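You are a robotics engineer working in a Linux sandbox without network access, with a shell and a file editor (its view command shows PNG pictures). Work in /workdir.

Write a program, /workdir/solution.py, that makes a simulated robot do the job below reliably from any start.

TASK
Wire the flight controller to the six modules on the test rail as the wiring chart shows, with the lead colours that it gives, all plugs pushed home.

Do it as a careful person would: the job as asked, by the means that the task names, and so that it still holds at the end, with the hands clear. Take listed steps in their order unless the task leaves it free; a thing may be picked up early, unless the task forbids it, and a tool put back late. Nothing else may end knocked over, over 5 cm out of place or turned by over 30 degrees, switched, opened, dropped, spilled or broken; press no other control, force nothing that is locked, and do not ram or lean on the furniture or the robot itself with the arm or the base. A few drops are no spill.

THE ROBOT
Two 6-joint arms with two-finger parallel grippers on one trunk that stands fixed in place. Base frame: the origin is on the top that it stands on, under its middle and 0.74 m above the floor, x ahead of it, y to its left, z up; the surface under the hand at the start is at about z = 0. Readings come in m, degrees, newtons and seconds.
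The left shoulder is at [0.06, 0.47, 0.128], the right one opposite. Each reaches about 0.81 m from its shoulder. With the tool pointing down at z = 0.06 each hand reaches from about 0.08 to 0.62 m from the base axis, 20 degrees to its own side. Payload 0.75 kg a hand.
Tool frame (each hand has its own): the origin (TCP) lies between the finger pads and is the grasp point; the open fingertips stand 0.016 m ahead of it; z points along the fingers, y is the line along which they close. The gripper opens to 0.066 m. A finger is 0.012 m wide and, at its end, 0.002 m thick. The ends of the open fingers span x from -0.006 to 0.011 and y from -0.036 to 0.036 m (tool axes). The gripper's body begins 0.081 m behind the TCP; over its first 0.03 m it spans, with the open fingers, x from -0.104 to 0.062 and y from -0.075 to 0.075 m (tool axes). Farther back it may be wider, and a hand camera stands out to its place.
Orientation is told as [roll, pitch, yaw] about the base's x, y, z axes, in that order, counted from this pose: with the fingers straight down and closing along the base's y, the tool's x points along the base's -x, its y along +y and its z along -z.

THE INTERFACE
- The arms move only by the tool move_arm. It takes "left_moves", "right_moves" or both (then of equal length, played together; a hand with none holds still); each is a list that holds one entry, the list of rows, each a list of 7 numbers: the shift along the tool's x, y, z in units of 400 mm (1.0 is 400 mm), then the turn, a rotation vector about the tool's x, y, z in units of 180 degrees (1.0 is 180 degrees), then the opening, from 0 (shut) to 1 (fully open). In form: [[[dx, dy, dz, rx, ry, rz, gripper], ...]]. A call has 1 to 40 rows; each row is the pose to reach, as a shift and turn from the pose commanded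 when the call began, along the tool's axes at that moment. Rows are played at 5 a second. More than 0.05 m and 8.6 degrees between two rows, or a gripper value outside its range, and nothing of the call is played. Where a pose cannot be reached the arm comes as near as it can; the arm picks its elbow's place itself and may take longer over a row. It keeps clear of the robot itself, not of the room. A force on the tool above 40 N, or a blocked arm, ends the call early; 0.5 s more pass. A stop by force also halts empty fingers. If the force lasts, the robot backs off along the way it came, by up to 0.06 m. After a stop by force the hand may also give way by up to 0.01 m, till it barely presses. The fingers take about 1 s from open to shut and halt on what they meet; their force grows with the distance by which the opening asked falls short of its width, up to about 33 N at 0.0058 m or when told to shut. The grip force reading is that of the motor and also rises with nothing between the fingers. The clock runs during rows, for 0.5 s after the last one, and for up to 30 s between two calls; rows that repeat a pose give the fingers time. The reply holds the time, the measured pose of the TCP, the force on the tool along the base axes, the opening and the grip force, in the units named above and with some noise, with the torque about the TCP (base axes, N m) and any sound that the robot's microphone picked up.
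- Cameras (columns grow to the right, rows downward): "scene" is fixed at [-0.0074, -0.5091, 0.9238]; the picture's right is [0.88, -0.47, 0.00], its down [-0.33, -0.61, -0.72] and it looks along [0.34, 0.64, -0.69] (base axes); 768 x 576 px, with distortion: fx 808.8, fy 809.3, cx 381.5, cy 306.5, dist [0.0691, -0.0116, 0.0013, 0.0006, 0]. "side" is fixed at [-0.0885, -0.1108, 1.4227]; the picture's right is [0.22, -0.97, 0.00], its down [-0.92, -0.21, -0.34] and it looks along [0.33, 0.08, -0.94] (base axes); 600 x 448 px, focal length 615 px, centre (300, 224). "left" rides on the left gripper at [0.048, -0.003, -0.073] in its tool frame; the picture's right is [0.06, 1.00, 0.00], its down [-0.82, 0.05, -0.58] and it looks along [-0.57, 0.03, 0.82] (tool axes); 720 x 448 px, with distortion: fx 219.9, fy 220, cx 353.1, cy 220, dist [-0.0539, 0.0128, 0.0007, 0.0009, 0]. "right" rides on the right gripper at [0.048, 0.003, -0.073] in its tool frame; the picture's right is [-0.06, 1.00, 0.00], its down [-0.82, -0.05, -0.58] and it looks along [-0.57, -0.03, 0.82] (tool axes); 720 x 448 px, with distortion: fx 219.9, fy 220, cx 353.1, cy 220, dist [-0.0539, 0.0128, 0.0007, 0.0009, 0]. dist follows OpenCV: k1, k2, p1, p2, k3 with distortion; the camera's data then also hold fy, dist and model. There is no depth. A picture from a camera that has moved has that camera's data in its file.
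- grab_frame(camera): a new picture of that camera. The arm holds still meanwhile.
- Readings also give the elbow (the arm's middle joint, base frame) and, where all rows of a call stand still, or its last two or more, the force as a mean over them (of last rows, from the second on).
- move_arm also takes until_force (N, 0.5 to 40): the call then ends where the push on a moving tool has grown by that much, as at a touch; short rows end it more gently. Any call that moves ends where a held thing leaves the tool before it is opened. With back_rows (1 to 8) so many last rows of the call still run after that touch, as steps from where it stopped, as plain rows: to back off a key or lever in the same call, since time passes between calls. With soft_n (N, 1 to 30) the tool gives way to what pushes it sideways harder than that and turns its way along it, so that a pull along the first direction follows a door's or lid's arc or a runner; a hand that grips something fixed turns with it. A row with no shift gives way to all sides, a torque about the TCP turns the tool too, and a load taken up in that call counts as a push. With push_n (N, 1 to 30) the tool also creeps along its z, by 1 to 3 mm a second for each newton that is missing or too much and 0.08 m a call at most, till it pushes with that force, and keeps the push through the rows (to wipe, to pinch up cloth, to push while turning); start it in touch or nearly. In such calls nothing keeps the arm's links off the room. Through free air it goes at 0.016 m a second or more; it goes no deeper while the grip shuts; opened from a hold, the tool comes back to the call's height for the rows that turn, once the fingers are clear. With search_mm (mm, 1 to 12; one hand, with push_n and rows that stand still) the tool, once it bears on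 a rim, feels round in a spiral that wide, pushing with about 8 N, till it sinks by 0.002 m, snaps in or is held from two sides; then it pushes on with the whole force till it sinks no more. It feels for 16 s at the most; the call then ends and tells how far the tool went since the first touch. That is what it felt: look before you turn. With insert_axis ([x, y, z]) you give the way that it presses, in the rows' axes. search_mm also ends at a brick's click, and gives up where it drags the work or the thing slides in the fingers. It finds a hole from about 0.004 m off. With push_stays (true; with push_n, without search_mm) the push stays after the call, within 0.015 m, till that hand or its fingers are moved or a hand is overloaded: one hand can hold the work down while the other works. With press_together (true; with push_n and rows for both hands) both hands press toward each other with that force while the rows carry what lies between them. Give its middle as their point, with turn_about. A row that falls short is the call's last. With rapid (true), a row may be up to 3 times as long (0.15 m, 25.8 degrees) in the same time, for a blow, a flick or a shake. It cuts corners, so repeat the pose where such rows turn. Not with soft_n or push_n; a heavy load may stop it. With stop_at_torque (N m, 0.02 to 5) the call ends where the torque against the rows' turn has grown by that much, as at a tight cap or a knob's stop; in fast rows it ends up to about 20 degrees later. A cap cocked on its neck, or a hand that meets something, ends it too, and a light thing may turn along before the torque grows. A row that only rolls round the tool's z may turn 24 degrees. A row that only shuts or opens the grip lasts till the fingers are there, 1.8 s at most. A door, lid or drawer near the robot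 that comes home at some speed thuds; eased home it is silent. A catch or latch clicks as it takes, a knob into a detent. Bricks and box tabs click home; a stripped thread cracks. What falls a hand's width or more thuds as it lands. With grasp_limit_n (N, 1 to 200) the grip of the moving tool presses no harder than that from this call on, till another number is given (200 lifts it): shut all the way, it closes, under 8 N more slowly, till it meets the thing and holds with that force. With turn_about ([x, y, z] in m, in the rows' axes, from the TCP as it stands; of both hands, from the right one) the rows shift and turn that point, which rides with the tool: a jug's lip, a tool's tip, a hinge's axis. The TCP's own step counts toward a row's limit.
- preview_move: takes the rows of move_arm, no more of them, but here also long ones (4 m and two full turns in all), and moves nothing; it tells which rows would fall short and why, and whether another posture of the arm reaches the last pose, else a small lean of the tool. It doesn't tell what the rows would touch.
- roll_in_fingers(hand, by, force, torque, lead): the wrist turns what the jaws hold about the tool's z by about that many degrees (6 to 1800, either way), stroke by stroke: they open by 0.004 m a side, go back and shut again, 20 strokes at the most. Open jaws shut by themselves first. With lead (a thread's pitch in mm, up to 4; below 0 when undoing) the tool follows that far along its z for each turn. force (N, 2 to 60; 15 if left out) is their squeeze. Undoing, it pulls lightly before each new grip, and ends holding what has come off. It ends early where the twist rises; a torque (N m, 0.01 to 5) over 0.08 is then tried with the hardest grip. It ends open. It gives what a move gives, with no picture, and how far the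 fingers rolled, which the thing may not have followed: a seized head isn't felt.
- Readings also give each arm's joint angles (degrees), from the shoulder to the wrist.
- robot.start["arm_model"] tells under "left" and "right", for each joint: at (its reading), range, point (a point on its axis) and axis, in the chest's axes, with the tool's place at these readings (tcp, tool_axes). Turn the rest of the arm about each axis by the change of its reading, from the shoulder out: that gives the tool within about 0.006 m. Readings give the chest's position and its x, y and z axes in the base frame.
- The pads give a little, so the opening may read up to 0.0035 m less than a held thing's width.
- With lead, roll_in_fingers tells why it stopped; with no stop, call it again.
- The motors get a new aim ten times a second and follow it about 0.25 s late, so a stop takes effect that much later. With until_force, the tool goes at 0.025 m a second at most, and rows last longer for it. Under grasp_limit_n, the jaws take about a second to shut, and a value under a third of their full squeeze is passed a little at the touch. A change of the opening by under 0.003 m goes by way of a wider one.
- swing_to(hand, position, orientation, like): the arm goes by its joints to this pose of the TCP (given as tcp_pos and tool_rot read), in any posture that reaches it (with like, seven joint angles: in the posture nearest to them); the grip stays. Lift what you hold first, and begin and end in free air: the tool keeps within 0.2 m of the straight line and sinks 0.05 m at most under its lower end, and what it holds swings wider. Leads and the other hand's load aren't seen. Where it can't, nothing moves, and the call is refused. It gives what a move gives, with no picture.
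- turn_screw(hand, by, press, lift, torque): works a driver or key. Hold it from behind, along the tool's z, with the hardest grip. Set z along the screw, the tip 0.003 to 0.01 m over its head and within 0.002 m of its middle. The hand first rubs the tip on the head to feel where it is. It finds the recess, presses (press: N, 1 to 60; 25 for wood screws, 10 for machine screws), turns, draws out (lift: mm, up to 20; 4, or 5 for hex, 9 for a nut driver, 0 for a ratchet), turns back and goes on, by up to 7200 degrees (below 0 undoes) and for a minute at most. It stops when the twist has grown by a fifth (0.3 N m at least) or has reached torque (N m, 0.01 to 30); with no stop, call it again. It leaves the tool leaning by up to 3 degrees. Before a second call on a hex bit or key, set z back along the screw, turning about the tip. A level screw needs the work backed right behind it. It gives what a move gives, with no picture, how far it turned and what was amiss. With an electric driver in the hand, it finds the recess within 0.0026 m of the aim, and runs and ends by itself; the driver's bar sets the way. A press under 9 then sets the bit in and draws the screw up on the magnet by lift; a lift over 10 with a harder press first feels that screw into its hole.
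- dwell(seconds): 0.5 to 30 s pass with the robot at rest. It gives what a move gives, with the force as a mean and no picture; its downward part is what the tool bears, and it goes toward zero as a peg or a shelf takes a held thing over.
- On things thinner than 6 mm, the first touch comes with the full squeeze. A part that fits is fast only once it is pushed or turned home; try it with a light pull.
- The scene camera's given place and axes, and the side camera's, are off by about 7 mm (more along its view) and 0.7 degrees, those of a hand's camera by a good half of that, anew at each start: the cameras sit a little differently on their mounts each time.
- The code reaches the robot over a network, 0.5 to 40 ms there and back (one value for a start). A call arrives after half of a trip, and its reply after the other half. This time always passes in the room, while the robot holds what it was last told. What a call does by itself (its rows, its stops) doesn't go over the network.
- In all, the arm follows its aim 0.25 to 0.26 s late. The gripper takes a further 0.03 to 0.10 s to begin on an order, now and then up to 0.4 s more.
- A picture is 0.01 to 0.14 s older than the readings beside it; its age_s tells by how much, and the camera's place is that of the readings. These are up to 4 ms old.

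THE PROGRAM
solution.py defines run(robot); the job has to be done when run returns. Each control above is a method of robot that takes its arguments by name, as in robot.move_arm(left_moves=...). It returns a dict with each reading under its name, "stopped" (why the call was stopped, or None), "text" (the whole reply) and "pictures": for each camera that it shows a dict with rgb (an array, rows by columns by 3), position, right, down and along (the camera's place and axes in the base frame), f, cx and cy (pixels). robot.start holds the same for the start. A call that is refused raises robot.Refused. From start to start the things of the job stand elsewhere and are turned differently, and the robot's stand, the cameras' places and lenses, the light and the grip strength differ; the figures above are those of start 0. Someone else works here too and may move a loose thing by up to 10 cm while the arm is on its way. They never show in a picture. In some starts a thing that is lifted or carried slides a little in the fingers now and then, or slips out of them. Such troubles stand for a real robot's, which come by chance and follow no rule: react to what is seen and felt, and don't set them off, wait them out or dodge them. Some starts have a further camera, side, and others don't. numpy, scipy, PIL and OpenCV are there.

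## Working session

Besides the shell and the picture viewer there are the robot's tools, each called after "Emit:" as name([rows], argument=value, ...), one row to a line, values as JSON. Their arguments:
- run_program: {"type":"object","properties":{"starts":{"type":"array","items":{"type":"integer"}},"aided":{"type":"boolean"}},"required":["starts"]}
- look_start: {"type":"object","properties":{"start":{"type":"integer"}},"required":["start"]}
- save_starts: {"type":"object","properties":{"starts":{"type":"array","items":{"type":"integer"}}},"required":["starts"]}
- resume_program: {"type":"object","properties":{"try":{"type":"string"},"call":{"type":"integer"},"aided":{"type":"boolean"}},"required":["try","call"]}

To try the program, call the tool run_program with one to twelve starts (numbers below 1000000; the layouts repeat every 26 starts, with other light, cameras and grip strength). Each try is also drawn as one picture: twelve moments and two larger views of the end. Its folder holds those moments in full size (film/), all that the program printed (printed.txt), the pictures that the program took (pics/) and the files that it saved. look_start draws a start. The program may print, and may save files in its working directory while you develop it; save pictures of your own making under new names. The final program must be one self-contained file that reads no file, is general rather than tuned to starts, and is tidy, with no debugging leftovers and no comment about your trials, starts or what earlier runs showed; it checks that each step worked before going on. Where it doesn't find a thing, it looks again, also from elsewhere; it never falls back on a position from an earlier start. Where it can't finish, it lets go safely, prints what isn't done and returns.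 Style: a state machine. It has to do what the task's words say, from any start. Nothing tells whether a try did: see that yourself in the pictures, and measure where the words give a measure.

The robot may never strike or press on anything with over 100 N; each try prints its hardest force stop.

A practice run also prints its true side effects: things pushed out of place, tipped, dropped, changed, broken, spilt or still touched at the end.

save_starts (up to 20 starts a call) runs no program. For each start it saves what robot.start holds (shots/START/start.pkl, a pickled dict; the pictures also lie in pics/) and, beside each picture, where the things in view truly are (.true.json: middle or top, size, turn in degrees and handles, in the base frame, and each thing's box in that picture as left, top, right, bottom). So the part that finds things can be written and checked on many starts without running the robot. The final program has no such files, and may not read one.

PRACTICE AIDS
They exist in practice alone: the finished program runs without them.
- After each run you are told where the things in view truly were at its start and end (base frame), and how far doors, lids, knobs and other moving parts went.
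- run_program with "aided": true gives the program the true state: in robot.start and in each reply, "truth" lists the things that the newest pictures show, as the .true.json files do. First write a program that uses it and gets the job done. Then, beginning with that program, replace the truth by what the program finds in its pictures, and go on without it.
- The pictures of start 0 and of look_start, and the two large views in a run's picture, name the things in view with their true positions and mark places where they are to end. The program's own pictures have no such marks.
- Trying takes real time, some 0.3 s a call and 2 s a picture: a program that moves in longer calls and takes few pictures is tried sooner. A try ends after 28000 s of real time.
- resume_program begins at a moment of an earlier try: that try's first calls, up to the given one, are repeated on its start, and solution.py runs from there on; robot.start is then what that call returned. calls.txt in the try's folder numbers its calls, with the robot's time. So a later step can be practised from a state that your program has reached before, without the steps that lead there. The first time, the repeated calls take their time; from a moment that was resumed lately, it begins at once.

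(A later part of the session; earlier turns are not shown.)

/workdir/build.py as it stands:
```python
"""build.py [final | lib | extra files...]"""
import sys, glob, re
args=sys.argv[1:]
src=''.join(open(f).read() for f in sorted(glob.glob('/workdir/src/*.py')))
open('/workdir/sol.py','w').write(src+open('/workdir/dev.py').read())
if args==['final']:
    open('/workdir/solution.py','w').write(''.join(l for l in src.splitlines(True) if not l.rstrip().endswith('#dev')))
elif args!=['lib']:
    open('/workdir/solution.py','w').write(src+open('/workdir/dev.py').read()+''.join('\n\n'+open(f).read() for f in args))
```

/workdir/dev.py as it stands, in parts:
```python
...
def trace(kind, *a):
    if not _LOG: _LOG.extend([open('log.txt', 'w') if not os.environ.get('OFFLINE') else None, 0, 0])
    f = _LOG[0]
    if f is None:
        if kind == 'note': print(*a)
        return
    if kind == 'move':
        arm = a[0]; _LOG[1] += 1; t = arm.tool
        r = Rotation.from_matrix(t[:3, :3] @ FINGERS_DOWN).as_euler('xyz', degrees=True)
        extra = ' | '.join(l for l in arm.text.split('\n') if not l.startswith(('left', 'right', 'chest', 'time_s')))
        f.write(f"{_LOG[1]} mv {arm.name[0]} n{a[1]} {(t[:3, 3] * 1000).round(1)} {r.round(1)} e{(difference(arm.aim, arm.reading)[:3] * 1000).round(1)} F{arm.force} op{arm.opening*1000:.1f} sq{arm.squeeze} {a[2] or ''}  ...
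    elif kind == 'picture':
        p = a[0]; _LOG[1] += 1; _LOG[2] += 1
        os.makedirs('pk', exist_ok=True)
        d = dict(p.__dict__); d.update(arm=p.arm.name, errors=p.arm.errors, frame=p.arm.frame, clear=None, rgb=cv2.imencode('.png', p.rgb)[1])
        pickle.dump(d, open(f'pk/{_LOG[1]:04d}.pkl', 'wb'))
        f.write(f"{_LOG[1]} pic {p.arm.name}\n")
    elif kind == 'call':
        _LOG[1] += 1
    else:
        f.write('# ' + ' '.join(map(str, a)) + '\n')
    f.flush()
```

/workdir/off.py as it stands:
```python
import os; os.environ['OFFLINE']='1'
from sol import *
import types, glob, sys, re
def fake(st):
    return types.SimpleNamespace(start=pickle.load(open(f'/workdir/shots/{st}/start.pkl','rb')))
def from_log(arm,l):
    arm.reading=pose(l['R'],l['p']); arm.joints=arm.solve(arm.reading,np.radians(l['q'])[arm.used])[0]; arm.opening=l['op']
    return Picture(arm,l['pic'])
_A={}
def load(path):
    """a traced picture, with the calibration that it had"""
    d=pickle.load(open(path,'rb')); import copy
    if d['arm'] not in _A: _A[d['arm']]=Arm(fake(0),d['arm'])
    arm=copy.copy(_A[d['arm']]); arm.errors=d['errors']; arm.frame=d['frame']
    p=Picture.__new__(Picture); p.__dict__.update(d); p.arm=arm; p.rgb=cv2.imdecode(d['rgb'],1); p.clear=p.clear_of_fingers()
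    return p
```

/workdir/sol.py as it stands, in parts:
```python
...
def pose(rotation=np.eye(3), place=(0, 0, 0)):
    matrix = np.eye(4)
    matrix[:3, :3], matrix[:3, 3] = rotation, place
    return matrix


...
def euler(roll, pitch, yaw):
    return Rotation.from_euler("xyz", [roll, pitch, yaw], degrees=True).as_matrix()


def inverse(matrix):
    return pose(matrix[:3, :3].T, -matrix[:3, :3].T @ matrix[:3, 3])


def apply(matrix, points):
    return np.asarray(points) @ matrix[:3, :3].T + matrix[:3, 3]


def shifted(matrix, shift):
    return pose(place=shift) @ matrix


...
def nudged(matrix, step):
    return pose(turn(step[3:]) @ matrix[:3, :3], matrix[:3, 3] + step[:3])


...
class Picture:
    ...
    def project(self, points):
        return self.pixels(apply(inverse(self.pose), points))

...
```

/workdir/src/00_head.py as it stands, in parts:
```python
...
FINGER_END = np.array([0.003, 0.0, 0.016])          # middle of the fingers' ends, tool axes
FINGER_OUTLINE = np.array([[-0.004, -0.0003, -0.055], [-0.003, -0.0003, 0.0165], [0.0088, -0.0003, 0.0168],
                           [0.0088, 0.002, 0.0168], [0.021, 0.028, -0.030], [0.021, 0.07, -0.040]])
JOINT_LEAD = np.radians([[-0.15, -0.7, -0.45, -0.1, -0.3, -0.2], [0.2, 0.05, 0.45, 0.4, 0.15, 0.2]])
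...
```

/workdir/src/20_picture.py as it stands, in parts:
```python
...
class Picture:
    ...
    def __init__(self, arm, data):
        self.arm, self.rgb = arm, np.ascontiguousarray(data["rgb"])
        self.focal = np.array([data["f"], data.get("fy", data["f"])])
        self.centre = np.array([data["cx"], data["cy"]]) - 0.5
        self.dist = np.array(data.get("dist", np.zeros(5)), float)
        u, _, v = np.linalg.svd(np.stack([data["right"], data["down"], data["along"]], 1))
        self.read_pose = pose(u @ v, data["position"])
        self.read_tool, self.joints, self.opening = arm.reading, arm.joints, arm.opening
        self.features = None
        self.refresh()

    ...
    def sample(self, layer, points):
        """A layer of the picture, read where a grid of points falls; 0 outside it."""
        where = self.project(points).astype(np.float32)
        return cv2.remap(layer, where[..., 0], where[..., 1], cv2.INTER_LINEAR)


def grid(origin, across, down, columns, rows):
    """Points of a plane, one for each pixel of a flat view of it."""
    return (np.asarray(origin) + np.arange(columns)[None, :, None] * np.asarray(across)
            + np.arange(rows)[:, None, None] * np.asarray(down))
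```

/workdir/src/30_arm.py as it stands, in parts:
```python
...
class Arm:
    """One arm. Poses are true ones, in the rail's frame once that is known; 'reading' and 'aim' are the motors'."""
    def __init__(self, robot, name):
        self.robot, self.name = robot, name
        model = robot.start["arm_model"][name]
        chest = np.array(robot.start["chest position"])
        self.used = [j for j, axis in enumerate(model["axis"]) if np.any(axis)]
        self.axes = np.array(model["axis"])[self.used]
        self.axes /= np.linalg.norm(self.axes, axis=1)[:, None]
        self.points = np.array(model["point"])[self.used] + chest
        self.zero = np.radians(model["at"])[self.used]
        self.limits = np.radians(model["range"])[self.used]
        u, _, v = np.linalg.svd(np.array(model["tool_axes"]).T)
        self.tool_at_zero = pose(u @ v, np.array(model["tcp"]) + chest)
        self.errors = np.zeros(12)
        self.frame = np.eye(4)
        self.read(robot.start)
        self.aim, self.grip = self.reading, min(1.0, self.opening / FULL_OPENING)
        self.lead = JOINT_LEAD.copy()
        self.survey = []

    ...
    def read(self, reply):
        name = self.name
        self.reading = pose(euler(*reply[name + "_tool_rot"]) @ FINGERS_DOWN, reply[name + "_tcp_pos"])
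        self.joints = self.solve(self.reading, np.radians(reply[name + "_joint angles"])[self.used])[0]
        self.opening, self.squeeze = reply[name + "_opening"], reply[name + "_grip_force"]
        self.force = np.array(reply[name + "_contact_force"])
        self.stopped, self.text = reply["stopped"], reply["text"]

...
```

```bash
cd /workdir && python3 - <<'EOF'
import re
s=open('src/00_head.py').read()
s=s.replace("""[[-0.004, -0.0003, -0.055], [-0.003, -0.0003, 0.0165], [0.0088, -0.0003, 0.0168],
                           [0.0088, 0.002, 0.0168], [0.021, 0.028, -0.030], [0.021, 0.07, -0.040]]""","""[[-0.010, -0.0002, -0.058], [-0.0025, -0.0002, 0.0163], [0.0085, -0.0002, 0.0165],
                           [0.0085, 0.002, 0.0165], [0.017, 0.028, -0.030], [0.019, 0.07, -0.040]]""")
s+='''
# A plug, in its own frame: x toward its tip from the middle of its body, y along its width.
BODY = np.array([[-0.012, -0.007, -0.005], [0.012, 0.007, 0.005]])
SHELL = np.array([[0.012, -0.0052, -0.0026], [0.022, 0.0052, 0.0026]])
BOOT = np.array([[-0.020, -0.0022, -0.0022], [-0.012, 0.0022, 0.0022]])

# Paints as they look in white light, and how far (degrees) their hue may stray.
PAINTS = {"red": ((180, 35, 35), 11), "orange": ((235, 115, 38), 11), "yellow": ((205, 168, 25), 13),
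          "green": ((50, 140, 68), 22), "blue": ((48, 100, 200), 20), "purple": ((78, 44, 150), 18)}
'''
open('src/00_head.py','w').write(s)
EOF
cat > src/55_colour.py <<'EOF'


# --------------------------------------------------------------------------- colours

def ramp(value, low, high):
    return np.clip((value - low) / (high - low), 0, 1)


def tint(rgb):
    """Colour without brightness as a complex number: 0 for grey, its angle the hue."""
    rgb = np.asarray(rgb, np.float32) + 2
    red, green, blue = np.moveaxis(rgb / rgb.sum(-1, keepdims=True), -1, 0)
    return (red - (green + blue) / 2) + 1j * np.float32(0.866) * (green - blue)


def shades(picture):
    """For each pixel, how surely it shows each paint, something white or of metal, or something black."""
    if picture.layers is None:
        rgb = picture.rgb / picture.arm.white
        smooth = cv2.GaussianBlur(rgb, (0, 0), 0.5)
        colour, light = tint(smooth), smooth.mean(2)
        mat = picture.arm.mat
        is_mat = (np.abs(colour - mat) < 0.45 * abs(mat)) * picture.clear
        coarse = [cv2.resize(layer, None, fx=1 / 8, fy=1 / 8, interpolation=cv2.INTER_AREA) for layer in (light * is_mat, is_mat)]
        near, weight = [cv2.GaussianBlur(layer, (0, 0), 1.5) + 0.02 * cv2.GaussianBlur(layer, (0, 0), 10) for layer in coarse]
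        light = light / cv2.resize((near + 1e-3) / (weight + 1e-5), light.shape[::-1])
        layers = {}
        for name, (paint, spread) in PAINTS.items():
            share = (colour - 0.6 * mat) / (tint(paint) - 0.6 * mat)
            stray = np.abs(np.degrees(np.angle(share))) / spread
            layers[name] = ramp(np.abs(share), 0.25, 0.7) * ramp(stray, 1.3, 0.7) * ramp(light, 0.15, 0.3)
        grey = ramp((colour / mat).real, 0.9, 0.3)
        layers["white"] = ramp(light + 0.45 * grey, 1.25, 1.85) * ramp(np.abs(colour), 0.3, 0.15)
        layers["black"] = ramp(light, 0.75, 0.4) * ramp(np.abs(colour), 0.3, 0.15)
        picture.layers = {name: (layer * picture.clear).astype(np.float32) for name, layer in layers.items()}
    return picture.layers


def learn_colours(arm):
    """The camera's colour cast from the brightest grey things behind the rail, and the tint of the bench."""
    behind = grid((0.06, 0.25, 0.0), (0, -0.005, 0), (0.003, 0, 0.005), 100, 50)
    bench = grid((-0.02, 0.25, 0.0), (0, -0.005, 0), (-0.005, 0, 0), 100, 50)
    seen = [np.concatenate([picture.sample(picture.rgb, points)[picture.sample(picture.clear, points) > 0.99]
                            for picture in arm.survey]).astype(np.float32) for points in (behind, bench)]
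    grey = seen[0][(np.abs(tint(seen[0])) < 0.1) & (seen[0].min(1) > 110) & (seen[0].max(1) < 250)]
    white = np.median(grey / grey.mean(1, keepdims=True), 0) if len(grey) else np.ones(3)
    arm.white = white.astype(np.float32)
    arm.mat = tint(np.median(seen[1], 0) / arm.white)
    trace("note", "colours", arm.white, arm.mat)  #dev
EOF
sed -i 's/self.features = None$/self.features = self.layers = None/' src/20_picture.py
sed -i 's/^        self.survey = \[\]/        self.survey, self.white, self.mat = [], None, None/' src/30_arm.py
sed -i "s/frame=p.arm.frame, clear=None/frame=p.arm.frame, white=p.arm.white, mat=p.arm.mat, clear=None/" dev.py
sed -i "s/arm.frame=d\['frame'\]/arm.frame=d['frame']; arm.white=d['white']; arm.mat=d['mat']/" off.py
python3 build.py lib; cat >> off.py <<'EOF'
COL=dict(red=(255,0,0),orange=(255,130,0),yellow=(255,255,0),green=(0,255,0),blue=(0,80,255),purple=(170,0,255),white=(255,255,255),black=(0,255,255))
def classes(p):
    L=shades(p); return np.clip(sum(L[k][...,None]*np.array(COL[k]) for k in L),0,255).astype('u1')
def cal_arm(st):
    log=pickle.load(open(f'runs/005_start{st}/log.pkl','rb')); L=Arm(fake(st),'left'); c=pickle.load(open(f'tmp/cal{st}.pkl','rb')); L.errors,L.frame=c[:2]
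    L.survey=[from_log(L,l) for l in log if l['arm']=='left']; learn_colours(L); return L,log
def save(name,rows):
    cv2.imwrite(f'/workdir/tmp/{name}.png',np.vstack([np.hstack(r) for r in rows])[...,::-1])
EOF
cat > t6.py <<'EOF'
from off import *
rows=[]
for st,ids in ((15,(10,5)),(11,(10,8)),(20,(11,7))):
    L,log=cal_arm(st)
    for i in ids: rows.append([L.survey[i].rgb[:230][::-1,::-1],classes(L.survey[i])[:230][::-1,::-1]])
save('a',rows)
EOF
python3 t6.py
```

```text
colours [1.0051813  0.99344265 1.        ] (-0.074001074+0.027955407j)
colours [1.0045872 0.992236  1.0029587] (-0.07615942+0.02163083j)
colours [1.0220821  0.99512196 0.982659  ] (-0.07277331+0.025124257j)
```

View /workdir/tmp/a.png

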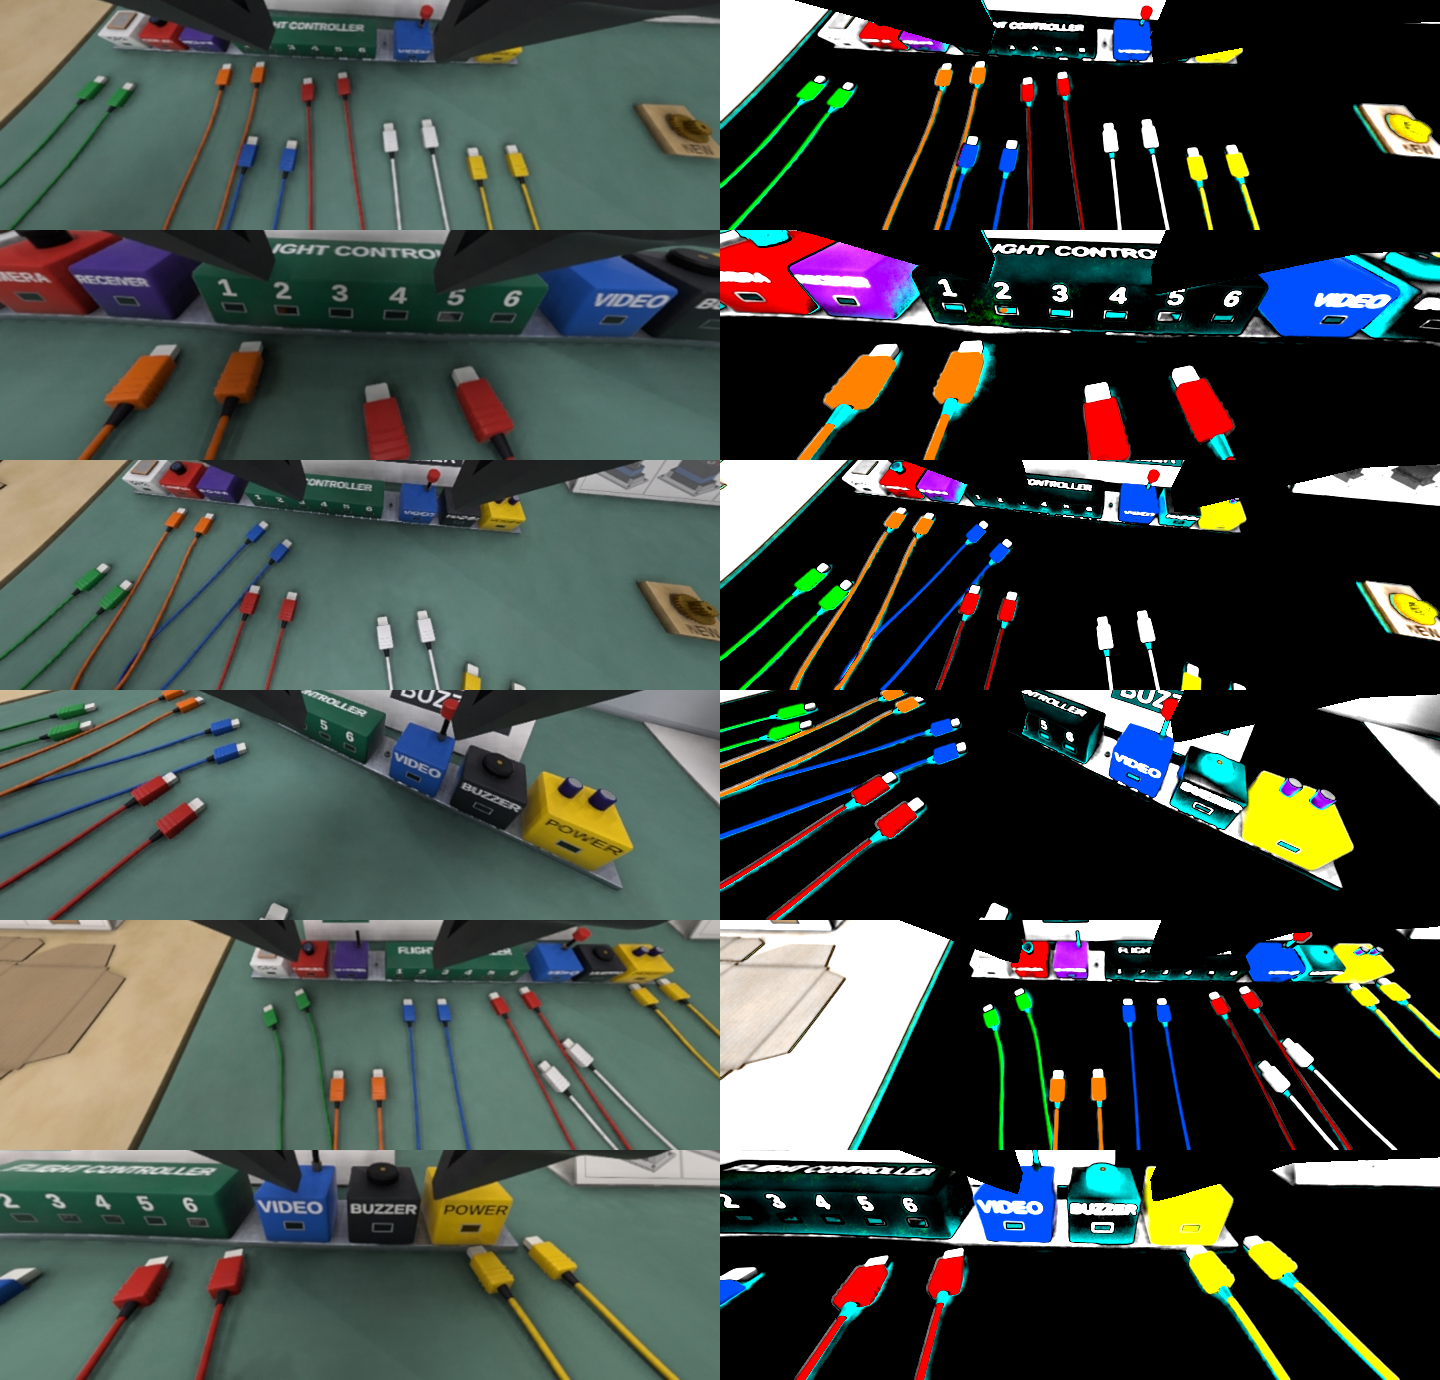

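```bash
cd /workdir && sed -i 's/layers\["white"\] = ramp(light + 0.45 \* grey, 1.25, 1.85) \* ramp(np.abs(colour), 0.3, 0.15)/layers["white"] = ramp(light + 0.45 * grey, 1.25, 1.85) * ramp(np.abs(colour), 0.16, 0.09)/' src/55_colour.py && cat >> src/00_head.py <<'EOF'
LEADS = ("white", "yellow", "orange", "red", "green", "blue")
EOF
sed -i 's/^BOOT = .*/&\nSTUB = np.array([[-0.028, -0.0018, -0.0018], [-0.020, 0.0018, 0.0018]])/' src/00_head.py
cat > src/60_plugs.py <<'EOF'


# --------------------------------------------------------------------------- plugs

def corners(box):
    return np.array(list(itertools.product(*box.T)))


def cover(outline, pixels, blur):
    """How much of each pixel the convex hull of some points covers."""
    hull = outline[cv2.convexHull(outline.astype(np.float32), returnPoints=False)[:, 0]]
    along = np.roll(hull, -1, 0) - hull
    inward = along[:, ::-1] * [-1, 1] / np.maximum(np.linalg.norm(along, axis=1), 1e-9)[:, None]
    depth = pixels @ inward.T - (hull * inward).sum(1)
    return np.clip(0.5 + depth.min(1) / blur, 0, 1)


class PlugView:
    """The part of a picture around a plug, to compare with the plug as it would look in a given pose."""

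    def __init__(self, picture, colour, plug, margin=10):
        self.picture, self.colour = picture, colour
        outline = picture.project(apply(plug, np.r_[corners(SHELL), corners(BODY), corners(STUB)]))
        size = np.array(picture.rgb.shape[1::-1])
        low, high = [np.clip(end, 0, size).astype(int) for end in (outline.min(0) - margin, outline.max(0) + margin)]
        stride = 1 + int(np.prod(high - low) > 9000)
        columns, rows = [a.ravel() for a in np.meshgrid(*[np.arange(a, b, stride) for a, b in zip(low, high)])]
        layers = {name: layer[rows, columns] for name, layer in shades(picture).items()}
        self.pixels = np.c_[columns, rows].astype(float)
        self.seen = np.array([layers[colour], layers["white"], layers["black"]])
        self.others = np.clip(sum(layers[name] for name in PAINTS if name != colour), 0, 1)
        self.clear = picture.clear[rows, columns]

    def drawn(self, plug, blur=2.0):
        """Where the paint, the metal and the black boot would show."""
        eye = apply(inverse(plug), self.picture.pose[:3, 3])[0]
        parts = sorted([(SHELL, 1), (BODY, 0), (BOOT, 2), (STUB, 0)],
                       key=lambda part: -max(part[0][0, 0] - eye, eye - part[0][1, 0]))
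        image = np.zeros_like(self.seen, float)
        for box, layer in parts:
            share = cover(self.picture.project(apply(plug, corners(box))), self.pixels, blur)
            image *= 1 - share
            image[layer] += share
        if self.colour == "white":
            image[:2] = image[0] + image[1]
        return image

    def misses(self, plug, blur):
        drawn = self.drawn(plug, blur)
        weight = self.clear * (1 - 0.7 * self.others) * np.array([[1.0], [0.8], [0.4]])
        return ((drawn - self.seen) * weight).ravel()

    def agreement(self, plug):
        """0 to 1: whether the body, the shell and the boot show where they should, and the paint ends there."""
        drawn = self.drawn(plug)
        inner = self.clear * (drawn > 0.9)
        shown = (inner * self.seen).sum(1) / np.maximum(inner.sum(1), 1)
        rim = self.clear * (self.drawn(plug, 12.0)[0] > 0.1) * (drawn.sum(0) == 0)
        spill = (rim * self.seen[0]).sum() / max(rim.sum(), 1)
        return float(shown @ [0.55, 0.3, 0.15] - 0.7 * spill)


def fit_plug(pictures, colour, start, spread, blurs=(6.0, 2.0)):
    """The pose near start that explains the pictures best, and its agreement with them.

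    spread tells how far it may be off along and about the plug's own axes."""
    step, spread = np.zeros(6), np.asarray(spread)

    def plug(values):
        return start @ nudged(np.eye(4), values * spread)

    for blur in blurs:
        views = [PlugView(picture, colour, plug(step)) for picture in pictures]
        views = [view for view in views if view.clear.sum() > 30]
        if not views:
            return start, 0.0
        step = least_squares(lambda values: np.r_[np.concatenate([view.misses(plug(values - 10), blur) for view in views]),
                                                  1.5 * (values - 10)],
                             step + 10, method="lm", diff_step=1e-3, xtol=1e-4, ftol=1e-4, max_nfev=100).x - 10
    return plug(step), float(np.mean([view.agreement(plug(step)) for view in views]))


def spot_plugs(picture, colour, middle, reach):
    """Plugs of a colour that lie within reach (x, y) of a point of the bench: (agreement, pose), the best first."""
    size, layers = 0.001, shades(picture)
    rows, columns = (2 * np.asarray(reach) / size).astype(int)
    points = grid((middle[0] + reach[0], middle[1] + reach[1], BODY[1, 2] + 0.001), (0, -size, 0), (-size, 0, 0), columns, rows)
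    paint = cv2.GaussianBlur(picture.sample(layers[colour], points), (0, 0), 0.0045 / size)
    steep = np.linalg.norm(points - picture.pose[:3, 3], axis=2) < 2.3 * picture.pose[2, 3]
    peaks = (paint > 0.55) & (paint >= cv2.dilate(paint, np.ones((13, 13)))) & steep & ~on_rail(points)
    probes = [(layers[colour], 0.45, [(x, y, 0.002) for x in (-0.008, 0, 0.008) for y in (-0.004, 0.004)]),
              (layers["white"], 0.3, [(x, y, 0.002) for x in (0.016, 0.020) for y in (-0.003, 0.003)]),
              (layers["black"], 0.25, [(x, 0, 0.001) for x in (-0.0155, -0.018)]),
              (layers[colour], 0.15, [(x, 0, -0.001) for x in (-0.025, -0.030)]),
              (layers[colour], -0.4, [(x, y, 0) for x in (-0.008, 0.008) for y in (-0.013, 0.013)] + [(0.03, 0, 0)])]
    trials = np.array([pose(euler(0, 0, yaw)) @ pose(place=(x, y, 0))
                       for yaw in range(0, 360, 10) for x in (-0.008, -0.004, 0, 0.004) for y in (-0.003, 0, 0.003)])
    found = []
    for peak in points[peaks][np.argsort(-paint[peaks])][:14]:
        place = np.r_[peak[:2], BODY[1, 2]]
        score = sum(weight * picture.sample(layer, (trials[:, :3, :3] @ np.transpose(spots)).transpose(0, 2, 1)
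                                            + trials[:, None, :3, 3] + place).mean(1) for layer, weight, spots in probes)
        start = shifted(trials[score.argmax()], place)
        if score.max() > 0.5 and all(np.linalg.norm((start - plug)[:3, 3]) > 0.008 for _, plug in found):
            plug, agreement = fit_plug([picture], colour, start, LYING_SPREAD)
            found.append((agreement, plug))
    return sorted(found, key=lambda item: -item[0])


def on_rail(points, margin=0.0):
    return (points[..., 0] > -margin) & (points[..., 0] < RAIL_DEPTH + margin) & (np.abs(points[..., 1]) < RAIL_END + margin)
EOF
cat >> src/00_head.py <<'EOF'
LYING_SPREAD = (0.01, 0.01, 0.0003, 0.02, 0.02, 0.4)
RAIL_DEPTH, RAIL_END = 0.048, 0.285
EOF
python3 build.py lib; cat >> off.py <<'EOF'
def draw(p,plug,im,col=(255,255,0),S=1,o=(0,0)):
    for b in (SHELL,BODY,BOOT):
        u=((p.project(apply(plug,corners(b)))-o+0.5)*S-0.5).astype('f4')
        cv2.polylines(im,[np.round(cv2.convexHull(u)*16).astype('i4')],True,col,1,cv2.LINE_AA,4)
def zoom(p,plug,S=4,w=64,h=64,cl=False,more=()):
    c=p.project(plug[:3,3]); o=np.round(c-[w/2,h/2]).astype(int)
    src=classes(p) if cl else (255*(p.rgb/255.)**0.7).astype('u1')
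    im=cv2.resize(cv2.getRectSubPix(src,(w,h),(o[0]+(w-1)/2,o[1]+(h-1)/2)),None,fx=S,fy=S,interpolation=cv2.INTER_CUBIC)
    draw(p,plug,im,(255,0,255),S,o)
    for m in more: draw(p,m,im,(0,255,255),S,o)
    return np.ascontiguousarray(im[::-1,::-1])
def show(T): return f"{(T[:3,3]*1000).round(1)} {Rotation.from_matrix(T[:3,:3]).as_euler('xyz',degrees=True).round(1)}"
EOF
cat > t7.py <<'EOF'
from off import *
import sol
data=[]
for st in (15,11,20):
    L,log=cal_arm(st)
    for c in LEADS:
        t=time.time(); F=[]
        for i in (10,11):
            for a,T in spot_plugs(L.survey[i],c,(-0.1,0),(0.12,0.35)):
                if a>0.6 and all(np.linalg.norm((T-U)[:3,3])>0.01 for U in F): F.append(T)
                elif a<=0.6: print('  weak',c,round(a,2),show(T))
        for T in F:
            P=[p for p in L.survey if np.linalg.norm(p.pose[:3,3]-T[:3,3])<0.22 and p.sample(p.clear,apply(T,corners(BODY*1.8))[None]).min()>0.9]
            if len(P)>=3:
                T,a=fit_plug(P,c,T,(0.01,0.01,0.005,0.1,0.1,0.3)); data.append((P,c,T))
                print(st,c,len(P),round(a,2),show(T),round(time.time()-t,1))
# dimensions
D=[(PlugView(p,c,T),T,c) for P,c,T in data for p in P]
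def setd(v):
    sol.BODY[:]=[[v[0],-v[2],-v[3]],[v[1],v[2],v[3]]]; sol.SHELL[:]=[[v[1],-v[5],-v[6]],[v[4],v[5],v[6]]]; sol.BOOT[:]=[[v[7],-v[8],-v[8]],[v[0],v[8],v[8]]]; sol.STUB[1,0]=v[7]
v0=np.array([-12,12,7,5,22,5.2,2.6,-20,2.2])/1000
for c in LEADS:
    def r(v): setd(v); return np.concatenate([w.misses(T,2.0) for w,T,k in D if k==c])
    if any(k==c for _,_,k in D): print(c,(least_squares(r,v0,method='lm',diff_step=1e-2,max_nfev=60).x*1000).round(2))
setd(v0)
Z=[zoom(min(P,key=lambda p:np.linalg.norm(p.pose[:3,3]-T[:3,3])),T,4,64,72) for P,c,T in data[:12]]
save('a',[Z[:6],Z[6:12]])
EOF
time python3 t7.py
```

```text
colours [1.0051813  0.99344265 1.        ] (-0.074001074+0.027955407j)
  weak white 0.26 [-16.5 356.7   5.2] [  -1.4    0.4 -174.5]
  weak white 0.26 [ 21.4 359.6   5.1] [ -1.2  -0.  150.5]
  weak white 0.22 [-57.8 357.2   5.2] [  -0.7    1.7 -152.6]
  weak white 0.14 [-40.9 363.3   5.2] [  -1.3    0.5 -168. ]
  weak white 0.31 [-137.8  355.2    5.4] [  -0.9   -0.9 -164.9]
  weak white 0.23 [-13.  358.1   5.1] [  -0.4    0.2 -177.6]
  weak white 0.2 [ 10.9 369.9   5.1] [ -0.3  -0.8 117.9]
  weak white 0.17 [-165.1  366.7    5. ] [ 0.  -2.  65.5]
  weak white 0.17 [-56.5 357.6   5.2] [  -0.3    0.1 -172. ]
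15 orange 5 0.72 [-27.3  59.5   3.4] [5.9 3.  6.7] 5.8
15 orange 3 0.73 [-32.1 103.1   3.1] [-2.3  4.9  5.2] 7.3
15 red 3 0.76 [-35.2 -51.4   2.5] [-9.9  9.2  9.2] 5.1
15 red 3 0.76 [-44.4  -8.4   2.4] [-2.2  8.8 11. ] 7.1
colours [1.0045872 0.992236  1.0029587] (-0.07615942+0.02163083j)
  weak white 0.28 [-94.1 357.9   5.2] [  -0.5    1.5 -144.7]
  weak white 0.26 [-13.  357.9   5.1] [  -1.     0.2 -175. ]
  weak white 0.21 [ 20.  361.1   5.1] [ 0.8 -0.2 -7.5]
  weak white 0.36 [-172.7  354.4    5.2] [  -0.9    0.  -177.5]
  weak white 0.33 [-138.5  355.4    5.3] [  -0.7   -0.6 -166.8]
  weak white 0.24 [-12.5 358.4   5.1] [  -0.3    0.2 -179.2]
  weak white 0.23 [ 22.8 360.2   5. ] [  0.4  -0.2 -11.2]
  weak white 0.17 [-56.9 358.2   5.1] [  -0.2    0.1 -173.5]
11 orange 3 0.79 [-35.2 147.2   2.3] [ 2.   7.8 -2.4] 3.9
11 orange 3 0.77 [-32.2 191.8   2.2] [7.6 8.2 0.6] 6.1
11 blue 4 0.71 [-37.5  73.    3.4] [ -5.8   3.9 -27.4] 3.6
11 blue 3 0.75 [-57.7  34.4   2.7] [  1.3   4.9 -26.2] 5.2
colours [1.0220821  0.99512196 0.982659  ] (-0.07277331+0.025124257j)
  weak white 0.34 [-109.2  356.9    5.1] [  -0.6    0.8 -151.5]
  weak white 0.25 [-12.  358.8   5.1] [  -0.9    0.2 -176.5]
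  weak white 0.22 [ 19.6 361.5   5.1] [  0.8   0.1 -10.5]
  weak white 0.35 [-163.7  355.3    5.2] [  -0.8    0.4 -178. ]
  weak white 0.29 [-145.5  356.2    5.1] [ 0.6 -0.5 -3.8]
  weak white 0.23 [-22.4 360.    5. ] [ 0.4  0.  -9.4]
  weak white 0.21 [ 24.5 361.5   5. ] [  0.3  -0.  -16.7]
  weak white 0.17 [-57.7 358.2   5.1] [  -0.2    0.2 -173.9]
20 red 4 0.73 [-31.  -57.3   1.8] [ 2.5  9.3 17.1] 5.8
20 red 5 0.74 [ -23.  -101.5    2.1] [ 0.9  7.9 15.4] 11.4
20 green 4 0.81 [-31.4 198.6   2.3] [ 1.8  9.  31.7] 5.6
orange [ -9.58  10.31   6.92   4.95  16.93   4.72   5.49 -18.03   1.68]
red [-10.01  10.22   6.88   4.62  15.02   5.06   7.45 -18.9    1.74]
green [-10.09   9.39   6.98   5.46  15.85   5.04   6.83 -18.78   2.  ]
blue [ -9.41  10.28   6.75   4.87  17.62   4.27   4.58 -16.55   1.84]Traceback (most recent call last):
  File "/workdir/t7.py", line 27, in <module>
    save('a',[Z[:6],Z[6:12]])
    ~~~~^^^^^^^^^^^^^^^^^^^^^
  File "/workdir/off.py", line 24, in save
    cv2.imwrite(f'/workdir/tmp/{name}.png',np.vstack([np.hstack(r) for r in rows])[...,::-1])
                                           ~~~~~~~~~^^^^^^^^^^^^^^^^^^^^^^^^^^^^^^
    return _nx.concatenate(arrs, 0, dtype=dtype, casting=casting)
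           ~~~~~~~~~~~~~~~^^^^^^^^^^^^^^^^^^^^^^^^^^^^^^^^^^^^^^^
ValueError: all the input array dimensions except for the concatenation axis must match exactly, but along dimension 1, the array at index 0 has size 1536 and the array at index 1 has size 1280

real	3m19.862s
user	3m16.326s
sys	0m2.875s
```

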